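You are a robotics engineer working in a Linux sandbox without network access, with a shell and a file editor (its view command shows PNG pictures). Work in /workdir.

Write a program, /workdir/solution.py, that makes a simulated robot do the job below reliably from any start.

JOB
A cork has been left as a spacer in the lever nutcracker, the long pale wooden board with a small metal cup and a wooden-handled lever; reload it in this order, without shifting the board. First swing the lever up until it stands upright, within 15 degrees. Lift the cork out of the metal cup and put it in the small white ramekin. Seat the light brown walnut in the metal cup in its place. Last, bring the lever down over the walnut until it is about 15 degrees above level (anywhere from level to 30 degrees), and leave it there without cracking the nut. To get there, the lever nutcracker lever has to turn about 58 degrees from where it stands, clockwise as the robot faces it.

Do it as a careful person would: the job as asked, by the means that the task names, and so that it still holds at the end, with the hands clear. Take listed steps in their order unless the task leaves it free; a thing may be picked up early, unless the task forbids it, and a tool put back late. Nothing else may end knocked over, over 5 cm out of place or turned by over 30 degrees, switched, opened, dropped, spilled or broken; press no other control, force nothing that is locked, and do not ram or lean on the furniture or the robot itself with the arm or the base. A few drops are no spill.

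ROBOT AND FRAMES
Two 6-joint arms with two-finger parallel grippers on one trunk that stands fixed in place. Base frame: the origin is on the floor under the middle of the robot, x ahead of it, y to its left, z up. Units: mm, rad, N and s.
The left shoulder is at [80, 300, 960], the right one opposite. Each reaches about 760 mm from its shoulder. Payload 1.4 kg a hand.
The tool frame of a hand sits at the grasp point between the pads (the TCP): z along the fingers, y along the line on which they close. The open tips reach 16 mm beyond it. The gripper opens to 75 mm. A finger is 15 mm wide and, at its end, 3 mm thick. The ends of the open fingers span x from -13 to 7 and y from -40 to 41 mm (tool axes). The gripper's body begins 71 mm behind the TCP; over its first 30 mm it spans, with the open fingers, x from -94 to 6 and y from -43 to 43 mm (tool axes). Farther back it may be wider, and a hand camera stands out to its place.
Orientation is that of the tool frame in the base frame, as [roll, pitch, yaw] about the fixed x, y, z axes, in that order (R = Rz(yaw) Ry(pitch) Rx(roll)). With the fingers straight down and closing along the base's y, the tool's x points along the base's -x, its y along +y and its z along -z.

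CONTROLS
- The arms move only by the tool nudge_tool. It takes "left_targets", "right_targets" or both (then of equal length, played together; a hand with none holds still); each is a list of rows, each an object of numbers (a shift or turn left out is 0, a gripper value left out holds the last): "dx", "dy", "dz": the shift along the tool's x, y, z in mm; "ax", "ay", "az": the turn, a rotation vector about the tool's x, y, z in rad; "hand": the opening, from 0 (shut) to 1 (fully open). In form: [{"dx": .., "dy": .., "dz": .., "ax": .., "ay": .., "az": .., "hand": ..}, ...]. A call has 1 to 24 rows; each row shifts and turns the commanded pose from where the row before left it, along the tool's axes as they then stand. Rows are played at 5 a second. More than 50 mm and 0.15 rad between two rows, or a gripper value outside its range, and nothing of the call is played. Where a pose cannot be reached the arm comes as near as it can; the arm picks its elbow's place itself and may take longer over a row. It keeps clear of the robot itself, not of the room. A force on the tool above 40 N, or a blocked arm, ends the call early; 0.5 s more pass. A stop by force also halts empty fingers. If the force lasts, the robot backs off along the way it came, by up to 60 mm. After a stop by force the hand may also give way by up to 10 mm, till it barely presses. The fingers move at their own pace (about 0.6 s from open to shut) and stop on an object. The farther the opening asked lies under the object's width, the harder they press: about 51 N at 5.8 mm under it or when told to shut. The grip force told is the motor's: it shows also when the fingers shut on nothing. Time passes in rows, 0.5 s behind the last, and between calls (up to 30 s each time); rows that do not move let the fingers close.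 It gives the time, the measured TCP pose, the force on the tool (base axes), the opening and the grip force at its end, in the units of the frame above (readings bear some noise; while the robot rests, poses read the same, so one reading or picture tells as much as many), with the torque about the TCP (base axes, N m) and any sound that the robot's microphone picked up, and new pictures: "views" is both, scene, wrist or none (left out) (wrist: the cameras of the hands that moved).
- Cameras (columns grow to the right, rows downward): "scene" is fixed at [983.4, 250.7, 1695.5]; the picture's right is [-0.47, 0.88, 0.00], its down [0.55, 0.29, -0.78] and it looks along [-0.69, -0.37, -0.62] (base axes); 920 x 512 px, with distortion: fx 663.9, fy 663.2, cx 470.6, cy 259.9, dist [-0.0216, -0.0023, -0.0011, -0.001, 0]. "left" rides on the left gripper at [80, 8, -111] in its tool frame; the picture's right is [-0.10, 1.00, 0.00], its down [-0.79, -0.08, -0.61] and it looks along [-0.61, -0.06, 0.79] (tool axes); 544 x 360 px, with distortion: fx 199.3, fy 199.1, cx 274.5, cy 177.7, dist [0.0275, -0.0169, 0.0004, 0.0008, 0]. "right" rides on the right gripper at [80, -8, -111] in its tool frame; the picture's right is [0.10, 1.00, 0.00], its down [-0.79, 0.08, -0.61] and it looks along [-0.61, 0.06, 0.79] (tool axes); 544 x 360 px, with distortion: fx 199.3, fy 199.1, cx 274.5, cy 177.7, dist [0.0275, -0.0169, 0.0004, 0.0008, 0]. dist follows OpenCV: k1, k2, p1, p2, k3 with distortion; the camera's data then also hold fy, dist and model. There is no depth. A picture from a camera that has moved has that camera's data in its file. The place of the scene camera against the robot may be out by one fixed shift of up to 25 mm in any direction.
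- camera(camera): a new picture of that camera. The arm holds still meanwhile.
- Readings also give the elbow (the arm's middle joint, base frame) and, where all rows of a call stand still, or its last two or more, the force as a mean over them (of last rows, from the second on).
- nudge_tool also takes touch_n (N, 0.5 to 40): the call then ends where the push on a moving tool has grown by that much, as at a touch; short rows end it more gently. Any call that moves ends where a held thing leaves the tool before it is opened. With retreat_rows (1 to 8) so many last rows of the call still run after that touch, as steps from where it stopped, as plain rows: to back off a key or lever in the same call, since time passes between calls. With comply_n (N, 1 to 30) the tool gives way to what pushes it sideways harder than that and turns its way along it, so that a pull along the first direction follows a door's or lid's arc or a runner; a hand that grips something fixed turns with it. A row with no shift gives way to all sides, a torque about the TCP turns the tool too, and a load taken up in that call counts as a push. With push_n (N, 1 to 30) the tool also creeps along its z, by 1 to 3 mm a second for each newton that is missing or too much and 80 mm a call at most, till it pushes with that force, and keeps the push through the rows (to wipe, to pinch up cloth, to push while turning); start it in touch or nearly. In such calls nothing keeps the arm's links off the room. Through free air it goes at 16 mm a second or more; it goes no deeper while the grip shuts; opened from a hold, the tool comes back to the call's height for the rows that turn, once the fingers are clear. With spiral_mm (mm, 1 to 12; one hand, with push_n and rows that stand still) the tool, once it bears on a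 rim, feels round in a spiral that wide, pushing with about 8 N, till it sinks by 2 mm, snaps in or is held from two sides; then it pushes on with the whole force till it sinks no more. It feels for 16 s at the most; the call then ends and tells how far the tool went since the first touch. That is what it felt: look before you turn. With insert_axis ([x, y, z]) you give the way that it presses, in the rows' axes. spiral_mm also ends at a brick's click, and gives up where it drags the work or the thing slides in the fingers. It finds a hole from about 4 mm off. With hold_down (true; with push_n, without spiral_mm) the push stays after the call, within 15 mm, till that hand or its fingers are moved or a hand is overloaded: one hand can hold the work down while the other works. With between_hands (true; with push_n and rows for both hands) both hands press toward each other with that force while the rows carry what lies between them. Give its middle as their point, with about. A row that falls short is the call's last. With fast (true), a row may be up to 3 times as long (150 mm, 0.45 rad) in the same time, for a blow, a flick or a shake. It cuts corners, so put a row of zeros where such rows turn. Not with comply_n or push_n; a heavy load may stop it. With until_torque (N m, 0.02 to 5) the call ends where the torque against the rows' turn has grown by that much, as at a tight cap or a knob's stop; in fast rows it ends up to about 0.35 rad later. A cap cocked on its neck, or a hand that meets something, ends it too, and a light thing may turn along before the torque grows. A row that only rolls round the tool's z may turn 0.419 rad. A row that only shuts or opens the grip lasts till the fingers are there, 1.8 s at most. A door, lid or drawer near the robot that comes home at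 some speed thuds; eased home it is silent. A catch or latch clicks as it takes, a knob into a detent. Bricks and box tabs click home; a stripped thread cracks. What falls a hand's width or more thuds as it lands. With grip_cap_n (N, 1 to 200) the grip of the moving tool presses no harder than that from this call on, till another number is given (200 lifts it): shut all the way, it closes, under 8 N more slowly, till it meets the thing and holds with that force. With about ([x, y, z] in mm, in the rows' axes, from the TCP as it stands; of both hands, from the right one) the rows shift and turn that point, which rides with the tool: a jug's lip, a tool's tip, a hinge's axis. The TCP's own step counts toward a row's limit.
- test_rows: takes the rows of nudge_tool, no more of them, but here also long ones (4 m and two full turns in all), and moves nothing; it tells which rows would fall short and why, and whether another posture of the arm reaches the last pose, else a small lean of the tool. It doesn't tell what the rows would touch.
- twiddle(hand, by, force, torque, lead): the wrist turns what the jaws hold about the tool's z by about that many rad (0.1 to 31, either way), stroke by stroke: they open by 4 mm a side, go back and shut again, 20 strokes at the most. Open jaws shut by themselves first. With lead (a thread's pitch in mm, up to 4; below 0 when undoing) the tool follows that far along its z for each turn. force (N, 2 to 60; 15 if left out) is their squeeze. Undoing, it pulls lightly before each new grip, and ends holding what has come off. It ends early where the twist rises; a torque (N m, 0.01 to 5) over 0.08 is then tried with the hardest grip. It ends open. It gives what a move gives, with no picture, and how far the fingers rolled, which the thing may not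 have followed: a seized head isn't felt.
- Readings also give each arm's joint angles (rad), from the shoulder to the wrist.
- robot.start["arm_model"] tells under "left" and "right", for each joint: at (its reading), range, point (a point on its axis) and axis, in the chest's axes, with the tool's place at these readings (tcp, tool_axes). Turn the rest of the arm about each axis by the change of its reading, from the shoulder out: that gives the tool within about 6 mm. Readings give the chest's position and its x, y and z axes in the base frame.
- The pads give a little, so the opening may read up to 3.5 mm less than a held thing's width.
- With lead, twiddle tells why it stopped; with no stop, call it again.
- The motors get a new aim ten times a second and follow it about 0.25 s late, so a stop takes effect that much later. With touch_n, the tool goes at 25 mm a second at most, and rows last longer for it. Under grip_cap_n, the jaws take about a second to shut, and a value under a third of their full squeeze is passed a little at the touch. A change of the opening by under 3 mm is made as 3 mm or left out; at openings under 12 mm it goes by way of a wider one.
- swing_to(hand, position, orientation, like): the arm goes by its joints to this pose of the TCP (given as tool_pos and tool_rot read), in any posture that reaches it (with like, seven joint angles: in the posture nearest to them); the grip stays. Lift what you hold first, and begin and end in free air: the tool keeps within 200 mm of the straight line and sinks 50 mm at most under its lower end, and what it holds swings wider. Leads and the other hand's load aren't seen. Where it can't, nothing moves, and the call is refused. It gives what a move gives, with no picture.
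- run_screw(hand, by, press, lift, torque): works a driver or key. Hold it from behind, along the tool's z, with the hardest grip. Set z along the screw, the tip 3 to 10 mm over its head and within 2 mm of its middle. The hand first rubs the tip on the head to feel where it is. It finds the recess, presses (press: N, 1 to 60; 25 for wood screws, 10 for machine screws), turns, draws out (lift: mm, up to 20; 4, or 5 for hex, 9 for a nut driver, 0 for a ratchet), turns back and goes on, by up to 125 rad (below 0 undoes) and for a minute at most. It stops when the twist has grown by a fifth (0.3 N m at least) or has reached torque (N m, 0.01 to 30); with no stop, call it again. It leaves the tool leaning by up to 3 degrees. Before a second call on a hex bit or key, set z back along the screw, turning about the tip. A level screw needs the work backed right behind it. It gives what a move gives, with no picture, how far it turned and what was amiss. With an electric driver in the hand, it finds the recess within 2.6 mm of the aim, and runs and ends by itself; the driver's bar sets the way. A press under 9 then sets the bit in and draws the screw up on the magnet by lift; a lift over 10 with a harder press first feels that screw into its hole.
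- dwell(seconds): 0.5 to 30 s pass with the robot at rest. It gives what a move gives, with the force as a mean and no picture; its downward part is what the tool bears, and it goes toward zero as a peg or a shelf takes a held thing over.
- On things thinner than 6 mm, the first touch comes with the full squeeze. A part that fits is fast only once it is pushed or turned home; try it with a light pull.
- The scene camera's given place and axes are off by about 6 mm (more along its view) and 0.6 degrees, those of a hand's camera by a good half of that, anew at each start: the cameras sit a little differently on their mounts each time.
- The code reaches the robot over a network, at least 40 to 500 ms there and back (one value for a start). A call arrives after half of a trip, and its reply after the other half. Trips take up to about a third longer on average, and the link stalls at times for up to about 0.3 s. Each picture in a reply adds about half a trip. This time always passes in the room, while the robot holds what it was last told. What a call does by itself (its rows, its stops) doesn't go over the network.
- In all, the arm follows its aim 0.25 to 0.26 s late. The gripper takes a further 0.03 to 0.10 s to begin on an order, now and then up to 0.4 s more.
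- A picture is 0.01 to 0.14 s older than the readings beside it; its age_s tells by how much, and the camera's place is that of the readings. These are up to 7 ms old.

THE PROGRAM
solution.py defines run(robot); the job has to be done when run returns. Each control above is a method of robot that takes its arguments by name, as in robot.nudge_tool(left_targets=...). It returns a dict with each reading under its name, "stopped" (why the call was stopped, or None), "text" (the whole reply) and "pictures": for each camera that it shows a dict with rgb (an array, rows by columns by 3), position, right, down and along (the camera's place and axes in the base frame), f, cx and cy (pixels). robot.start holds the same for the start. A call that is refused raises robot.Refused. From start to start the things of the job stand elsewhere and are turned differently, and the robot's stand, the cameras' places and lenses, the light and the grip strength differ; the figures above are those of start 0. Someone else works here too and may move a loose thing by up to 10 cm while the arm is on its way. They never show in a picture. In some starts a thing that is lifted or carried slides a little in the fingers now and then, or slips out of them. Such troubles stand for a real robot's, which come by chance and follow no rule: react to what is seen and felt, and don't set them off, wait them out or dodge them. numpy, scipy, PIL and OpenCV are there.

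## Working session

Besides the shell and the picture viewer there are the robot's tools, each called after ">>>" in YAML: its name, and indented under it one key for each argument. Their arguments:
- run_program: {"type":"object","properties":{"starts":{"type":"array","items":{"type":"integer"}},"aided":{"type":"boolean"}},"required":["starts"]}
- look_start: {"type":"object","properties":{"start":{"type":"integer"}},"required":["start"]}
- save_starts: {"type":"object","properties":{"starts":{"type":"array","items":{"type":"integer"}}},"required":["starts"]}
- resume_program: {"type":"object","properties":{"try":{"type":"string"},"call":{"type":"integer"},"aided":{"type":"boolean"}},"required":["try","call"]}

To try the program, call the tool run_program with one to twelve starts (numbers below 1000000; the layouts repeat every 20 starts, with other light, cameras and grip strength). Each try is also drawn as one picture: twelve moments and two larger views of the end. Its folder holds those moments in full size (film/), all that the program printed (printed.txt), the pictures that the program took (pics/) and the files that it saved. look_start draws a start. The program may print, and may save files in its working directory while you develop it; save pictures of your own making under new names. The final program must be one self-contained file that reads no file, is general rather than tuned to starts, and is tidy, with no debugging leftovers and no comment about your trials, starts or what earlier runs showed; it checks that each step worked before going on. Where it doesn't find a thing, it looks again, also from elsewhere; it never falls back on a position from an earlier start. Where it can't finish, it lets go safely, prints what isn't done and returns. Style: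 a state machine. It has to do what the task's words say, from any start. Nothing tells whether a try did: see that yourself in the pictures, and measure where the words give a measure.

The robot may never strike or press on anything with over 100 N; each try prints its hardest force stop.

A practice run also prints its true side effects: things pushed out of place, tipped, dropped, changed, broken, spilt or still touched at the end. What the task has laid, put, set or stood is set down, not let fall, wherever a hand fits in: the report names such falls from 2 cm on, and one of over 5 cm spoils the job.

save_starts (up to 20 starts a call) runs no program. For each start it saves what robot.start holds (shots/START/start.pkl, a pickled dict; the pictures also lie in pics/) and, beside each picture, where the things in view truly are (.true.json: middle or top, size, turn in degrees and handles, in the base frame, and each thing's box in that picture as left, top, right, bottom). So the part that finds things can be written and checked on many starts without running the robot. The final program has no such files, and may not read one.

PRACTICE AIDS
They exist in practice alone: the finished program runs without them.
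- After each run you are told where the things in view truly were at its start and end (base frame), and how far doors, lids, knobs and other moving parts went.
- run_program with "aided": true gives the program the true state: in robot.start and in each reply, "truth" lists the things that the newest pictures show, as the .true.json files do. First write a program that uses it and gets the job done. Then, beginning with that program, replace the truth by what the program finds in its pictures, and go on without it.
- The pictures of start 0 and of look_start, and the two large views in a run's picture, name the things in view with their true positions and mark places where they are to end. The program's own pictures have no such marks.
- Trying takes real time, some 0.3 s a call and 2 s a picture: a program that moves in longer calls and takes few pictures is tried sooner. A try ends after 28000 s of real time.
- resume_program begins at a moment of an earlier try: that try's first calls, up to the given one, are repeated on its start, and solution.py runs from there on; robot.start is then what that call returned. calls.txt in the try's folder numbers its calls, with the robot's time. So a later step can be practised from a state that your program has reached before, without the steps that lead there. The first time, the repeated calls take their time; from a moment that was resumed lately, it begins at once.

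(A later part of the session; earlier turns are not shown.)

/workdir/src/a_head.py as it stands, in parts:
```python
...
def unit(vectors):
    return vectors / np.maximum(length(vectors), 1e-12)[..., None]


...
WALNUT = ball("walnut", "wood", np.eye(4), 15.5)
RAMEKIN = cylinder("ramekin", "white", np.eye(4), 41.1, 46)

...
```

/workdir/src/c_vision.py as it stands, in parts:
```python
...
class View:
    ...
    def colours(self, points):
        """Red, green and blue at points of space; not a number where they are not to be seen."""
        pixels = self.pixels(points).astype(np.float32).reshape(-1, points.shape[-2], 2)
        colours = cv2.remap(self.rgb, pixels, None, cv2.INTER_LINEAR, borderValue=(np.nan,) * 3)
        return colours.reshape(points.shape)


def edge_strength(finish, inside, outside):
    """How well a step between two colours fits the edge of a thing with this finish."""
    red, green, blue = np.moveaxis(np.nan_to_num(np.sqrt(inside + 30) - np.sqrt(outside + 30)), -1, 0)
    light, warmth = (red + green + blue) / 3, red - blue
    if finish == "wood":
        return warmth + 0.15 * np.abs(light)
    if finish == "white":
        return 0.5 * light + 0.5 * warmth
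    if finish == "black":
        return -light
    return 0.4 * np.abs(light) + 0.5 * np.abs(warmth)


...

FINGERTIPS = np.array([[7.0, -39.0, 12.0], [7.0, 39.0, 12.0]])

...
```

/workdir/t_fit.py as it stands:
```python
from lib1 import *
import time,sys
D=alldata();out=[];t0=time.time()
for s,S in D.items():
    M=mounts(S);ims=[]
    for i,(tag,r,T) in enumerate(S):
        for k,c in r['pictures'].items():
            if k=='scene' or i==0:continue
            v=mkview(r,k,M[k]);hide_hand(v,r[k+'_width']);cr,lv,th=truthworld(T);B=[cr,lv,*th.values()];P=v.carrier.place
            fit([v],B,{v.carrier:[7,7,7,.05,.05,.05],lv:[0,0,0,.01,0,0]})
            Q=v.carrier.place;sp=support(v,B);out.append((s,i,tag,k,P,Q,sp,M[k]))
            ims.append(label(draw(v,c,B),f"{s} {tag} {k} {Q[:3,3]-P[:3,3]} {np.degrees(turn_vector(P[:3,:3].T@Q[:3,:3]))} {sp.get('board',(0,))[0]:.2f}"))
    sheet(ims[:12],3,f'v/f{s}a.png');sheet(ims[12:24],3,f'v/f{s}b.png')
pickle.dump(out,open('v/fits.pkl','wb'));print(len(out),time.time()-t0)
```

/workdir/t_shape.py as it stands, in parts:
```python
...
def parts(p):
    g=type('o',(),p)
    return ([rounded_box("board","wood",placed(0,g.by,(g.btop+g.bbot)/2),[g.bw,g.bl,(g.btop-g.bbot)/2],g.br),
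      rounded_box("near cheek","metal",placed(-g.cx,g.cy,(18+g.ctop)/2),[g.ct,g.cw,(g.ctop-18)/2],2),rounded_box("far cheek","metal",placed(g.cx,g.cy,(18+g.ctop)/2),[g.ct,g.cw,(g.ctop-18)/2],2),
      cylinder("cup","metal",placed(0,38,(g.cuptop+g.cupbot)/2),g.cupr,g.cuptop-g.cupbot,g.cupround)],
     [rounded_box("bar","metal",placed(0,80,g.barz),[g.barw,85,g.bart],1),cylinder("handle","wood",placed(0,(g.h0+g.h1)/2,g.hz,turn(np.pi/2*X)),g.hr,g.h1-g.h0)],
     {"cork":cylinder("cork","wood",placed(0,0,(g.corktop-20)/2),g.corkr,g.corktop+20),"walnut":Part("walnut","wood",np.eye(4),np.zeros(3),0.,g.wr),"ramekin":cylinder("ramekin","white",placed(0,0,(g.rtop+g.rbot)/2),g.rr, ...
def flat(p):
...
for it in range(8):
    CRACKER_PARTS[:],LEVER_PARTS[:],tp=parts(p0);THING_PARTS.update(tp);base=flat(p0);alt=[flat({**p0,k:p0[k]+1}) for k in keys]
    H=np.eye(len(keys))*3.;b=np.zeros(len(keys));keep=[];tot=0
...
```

View /workdir/v/z.png

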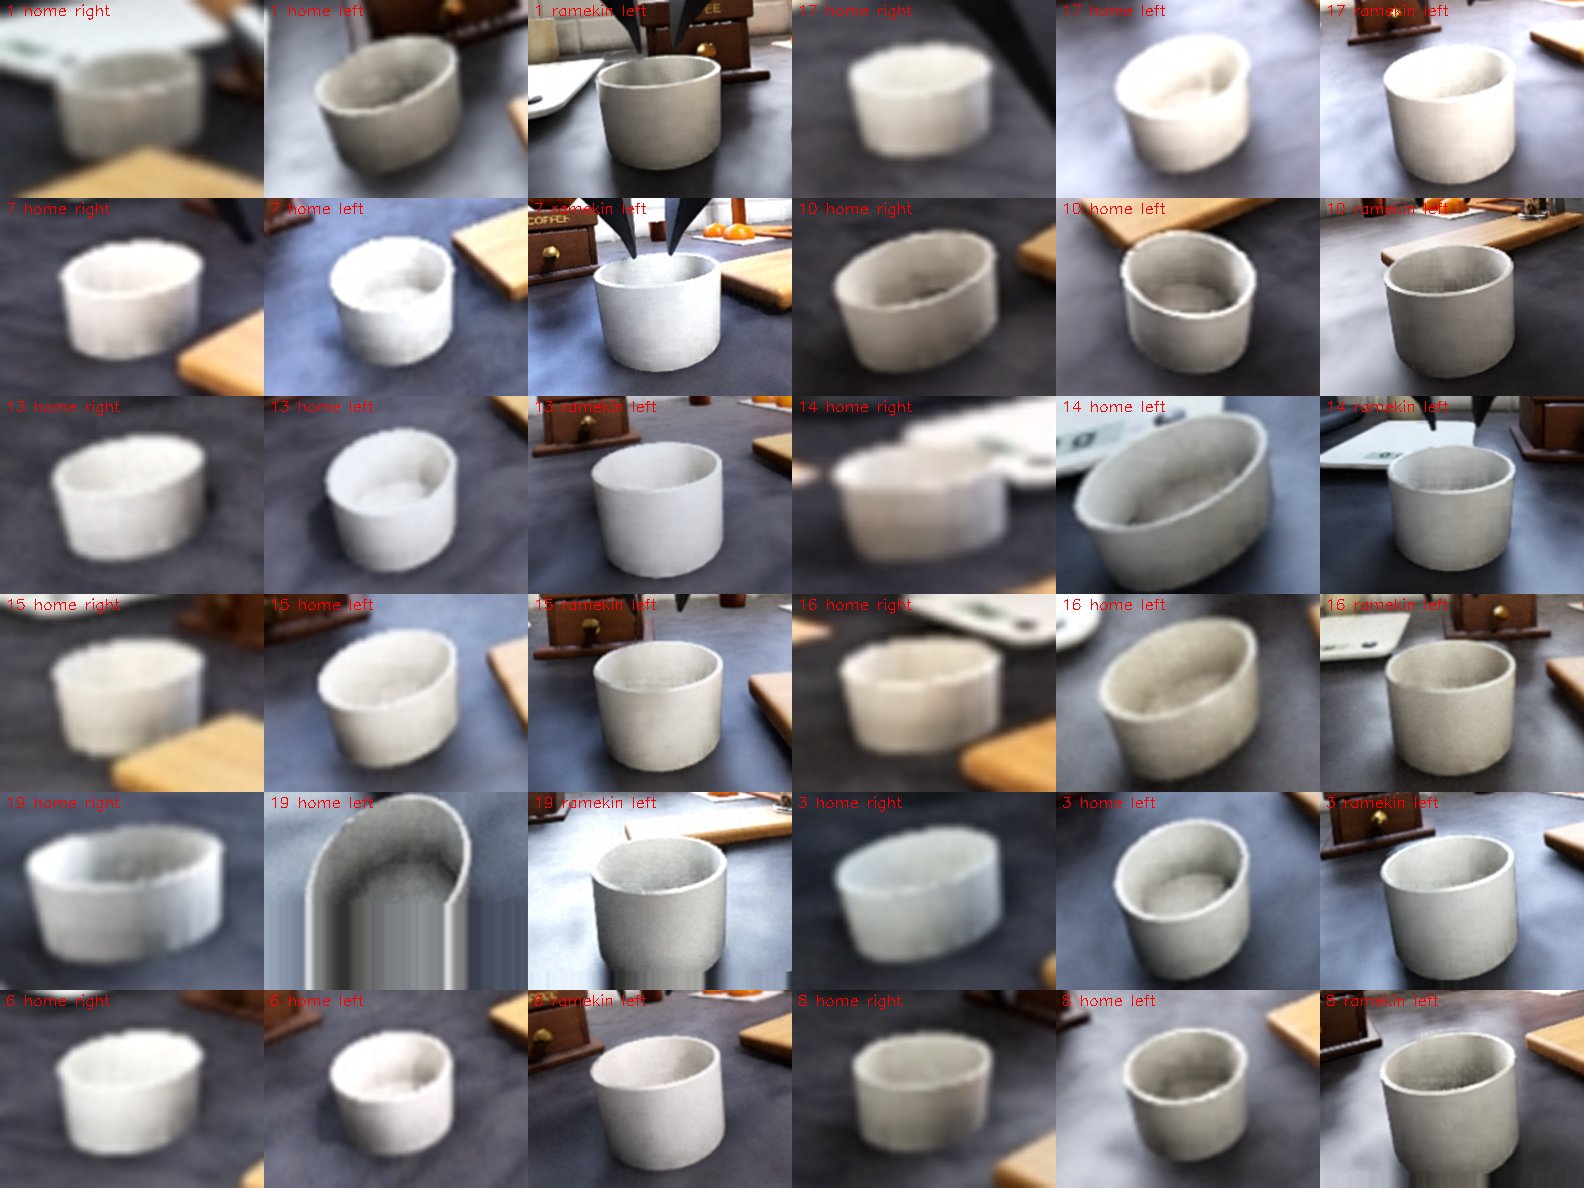

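```bash
cd /workdir && python - <<'E'
s=open('src/c_vision.py').read()
i=s.index('def edge_strength');j=s.index('FINGERTIPS = ')
s=s[:i]+'''def saturation(colours):
    red, green, blue = np.moveaxis(colours, -1, 0)
    top = np.maximum(np.maximum(red, green), blue)
    return (top - np.minimum(np.minimum(red, green), blue)) / (top + 20)


def edge_strength(finish, inside, outside):
    """How well a step between two colours fits the edge of a thing with this finish."""
    red, green, blue = np.moveaxis(np.nan_to_num(np.sqrt(inside + 30) - np.sqrt(outside + 30)), -1, 0)
    light, warmth = np.abs(red + green + blue) / 3, red - blue
    if finish == "wood":
        return (warmth + 0.15 * light) * (inside[..., 0] > 0.97 * inside[..., 1])
    if finish == "china":
        return (0.8 * light + np.abs(warmth)) * (saturation(inside) < 0.2)
    return 0.4 * light + 0.5 * np.abs(warmth)


def contrast(view, finish, points, normals, reach):
    """Up to 1: how much more the colour changes across an outline than along it, within reach of it."""
    tangents = np.cross(normals, unit(points - view.eye))
    across, along = (edge_strength(finish, view.colours(points - reach * way), view.colours(points + reach * way))
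                     for way in (normals, tangents))
    return np.tanh((across - np.abs(along)) / 0.8).mean(-1)


'''+s[j:]
open('src/c_vision.py','w').write(s)
E
python t_find.py
```

```text
miss ramekin 1 home right 0.62605786
miss ramekin 1 home2 right 0.5992708
miss walnut 6 home right None
miss walnut 6 home2 right None
miss walnut 8 home left None
miss walnut 8 home2 left None
65.69966578483582
walnut [0.84 0.92 1.  ] sat [0.58 0.62 0.68 0.77 0.79] hue [0.51 0.52 0.54 0.6  0.64] err [2.29 4.24]
   13 home2 right [  0.64   1.   180.65] [186. 146.  92.] [ 25. -16.  16.]
   17 home2 left [  0.93   1.   203.77] [186. 128.  85.] [ 106. -158.   15.]
   17 home2 left [  0.87   1.   205.52] [187. 130.  88.] [ 107. -160.   15.]
   6 home left [  0.49   1.   307.31] [185. 137.  87.] [ 103. -154.   15.]
   14 walnut right [  0.36   1.   344.35] [251. 216. 140.] [-35. 243.  15.]
   15 home2 right [  0.56   0.99 264.18] [174. 146. 109.] [60. 78. 15.]
   19 home2 left [  0.64   0.99 201.53] [206. 147.  95.] [-33. -12.  15.]
ramekin [0.42 0.65 0.87] sat [0.   0.02 0.08 0.12 0.14] hue [0.58 0.63 0.87 1.36 3.66] err [1.19 5.01]
   8 home right [  0.53   0.63 356.76] [85. 81. 68.] [14. 11. 23.]
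   1 home2 right [ 0.64  0.61 13.19] [164. 156. 137.] [ 78. 319.  23.]
   17 home2 left [  0.38   0.6  353.82] [201. 192. 166.] [36. 74. 23.]
   7 ramekin left [  0.46   0.6  506.07] [117. 117. 120.] [  10. -163.   23.]
   7 ramekin left [  0.45   0.6  506.07] [117. 117. 120.] [  10. -163.   23.]
   19 ramekin left [  0.52   0.59 545.48] [ 95. 101.  67.] [ -54. -277.   23.]
   1 home right [ 0.66  0.57 10.71] [143. 136. 120.] [ 80. 321.  23.]
```

```bash
cd /workdir && sed -i 's/"ramekin", "white"/"ramekin", "china"/' src/a_head.py && sed -i 's/"ramekin","white"/"ramekin","china"/; s/CRACKER_PARTS\[:\],LEVER_PARTS\[:\],tp=parts(p0);THING_PARTS.update(tp)/(BOARD,*FITTINGS),(BAR,HANDLE),tp=parts(p0);import lib1;lib1.__dict__.update(BOARD=BOARD,FITTINGS=FITTINGS,BAR=BAR,HANDLE=HANDLE,**{k.upper():x for k,x in tp.items()})/' t_shape.py && python t_fit.py && (python t_find.py > /tmp/o1 & python t_shape.py | grep -v None | tail -12; wait; cat /tmp/o1)
```

```text
246 37.527310371398926
skip 1 1 calib right (np.float64(0.0), 1)
skip 17 4 prelever left (np.float64(0.5824175824175825), 91)
skip 14 1 calib left (np.float64(0.2), 5)
skip 6 1 calib left (np.float64(0.3673469387755102), 49)
miss walnut 6 home right None
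miss walnut 6 home2 right None
miss walnut 8 home left None
miss walnut 8 home2 left None
58.659112215042114
walnut [0.84 0.92 1.  ] sat [0.58 0.62 0.68 0.77 0.79] hue [0.51 0.52 0.54 0.6  0.64] err [2.27 3.85]
   13 home2 right [  0.64   1.   180.84] [186. 146.  92.] [ 26. -16.  16.]
   17 home2 left [  0.92   1.   203.75] [186. 128.  86.] [ 106. -157.   15.]
   17 home2 left [  0.85   1.   206.54] [188. 131.  89.] [ 108. -160.   15.]
   14 walnut right [  0.36   1.   344.  ] [251. 216. 140.] [-35. 243.  15.]
   15 home2 right [  0.55   0.99 263.34] [172. 145. 110.] [59. 78. 15.]
   19 home2 left [  0.64   0.99 201.52] [206. 147.  95.] [-33. -12.  15.]
   16 home right [  0.58   0.99 143.39] [200. 163. 116.] [ 25. -17.  15.]
ramekin [0.48 0.72 0.95] sat [0.   0.02 0.08 0.13 0.16] hue [0.58 0.62 0.86 1.49 4.37] err [0.85 4.92]
   6 ramekin left [  0.52   0.68 626.3 ] [104. 101. 102.] [  18. -234.   23.]
   13 home right [  0.58   0.61 525.2 ] [78. 77. 82.] [ 112. -107.   23.]
   15 ramekin left [  0.51   0.6  336.33] [109. 101. 100.] [79.  4. 23.]
   1 home2 right [ 0.56  0.6  89.68] [62. 64. 71.] [ -2. 347.  23.]
   1 home2 right [ 0.55  0.6  89.68] [62. 64. 71.] [ -2. 347.  23.]
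   17 ramekin left [  0.5    0.59 305.59] [247. 258. 259.] [148. 608.  24.]
   3 ramekin left [  0.59   0.59 214.81] [246. 219. 195.] [ 23. 179.  23.]Traceback (most recent call last):
  File "/workdir/t_shape.py", line 21, in <module>
    (BOARD,*FITTINGS),(BAR,HANDLE),tp=parts(p0);import lib1;lib1.__dict__.update(BOARD=BOARD,FITTINGS=FITTINGS,BAR=BAR,HANDLE=HANDLE,**{k.upper():x for k,x in tp.items()});base=flat(p0);alt=[flat({**p0,k:p0[k]+1}) for k in keys]
                                      ~~~~~^^^^
  File "/workdir/t_shape.py", line 9, in parts
    cylinder("cup","metal",placed(0,38,(g.cuptop+g.cupbot)/2),g.cupr,g.cuptop-g.cupbot,g.cupround)],
    ~~~~~~~~^^^^^^^^^^^^^^^^^^^^^^^^^^^^^^^^^^^^^^^^^^^^^^^^^^^^^^^^^^^^^^^^^^^^^^^^^^^^^^^^^^^^^^
TypeError: cylinder() takes 5 positional arguments but 6 were given
```

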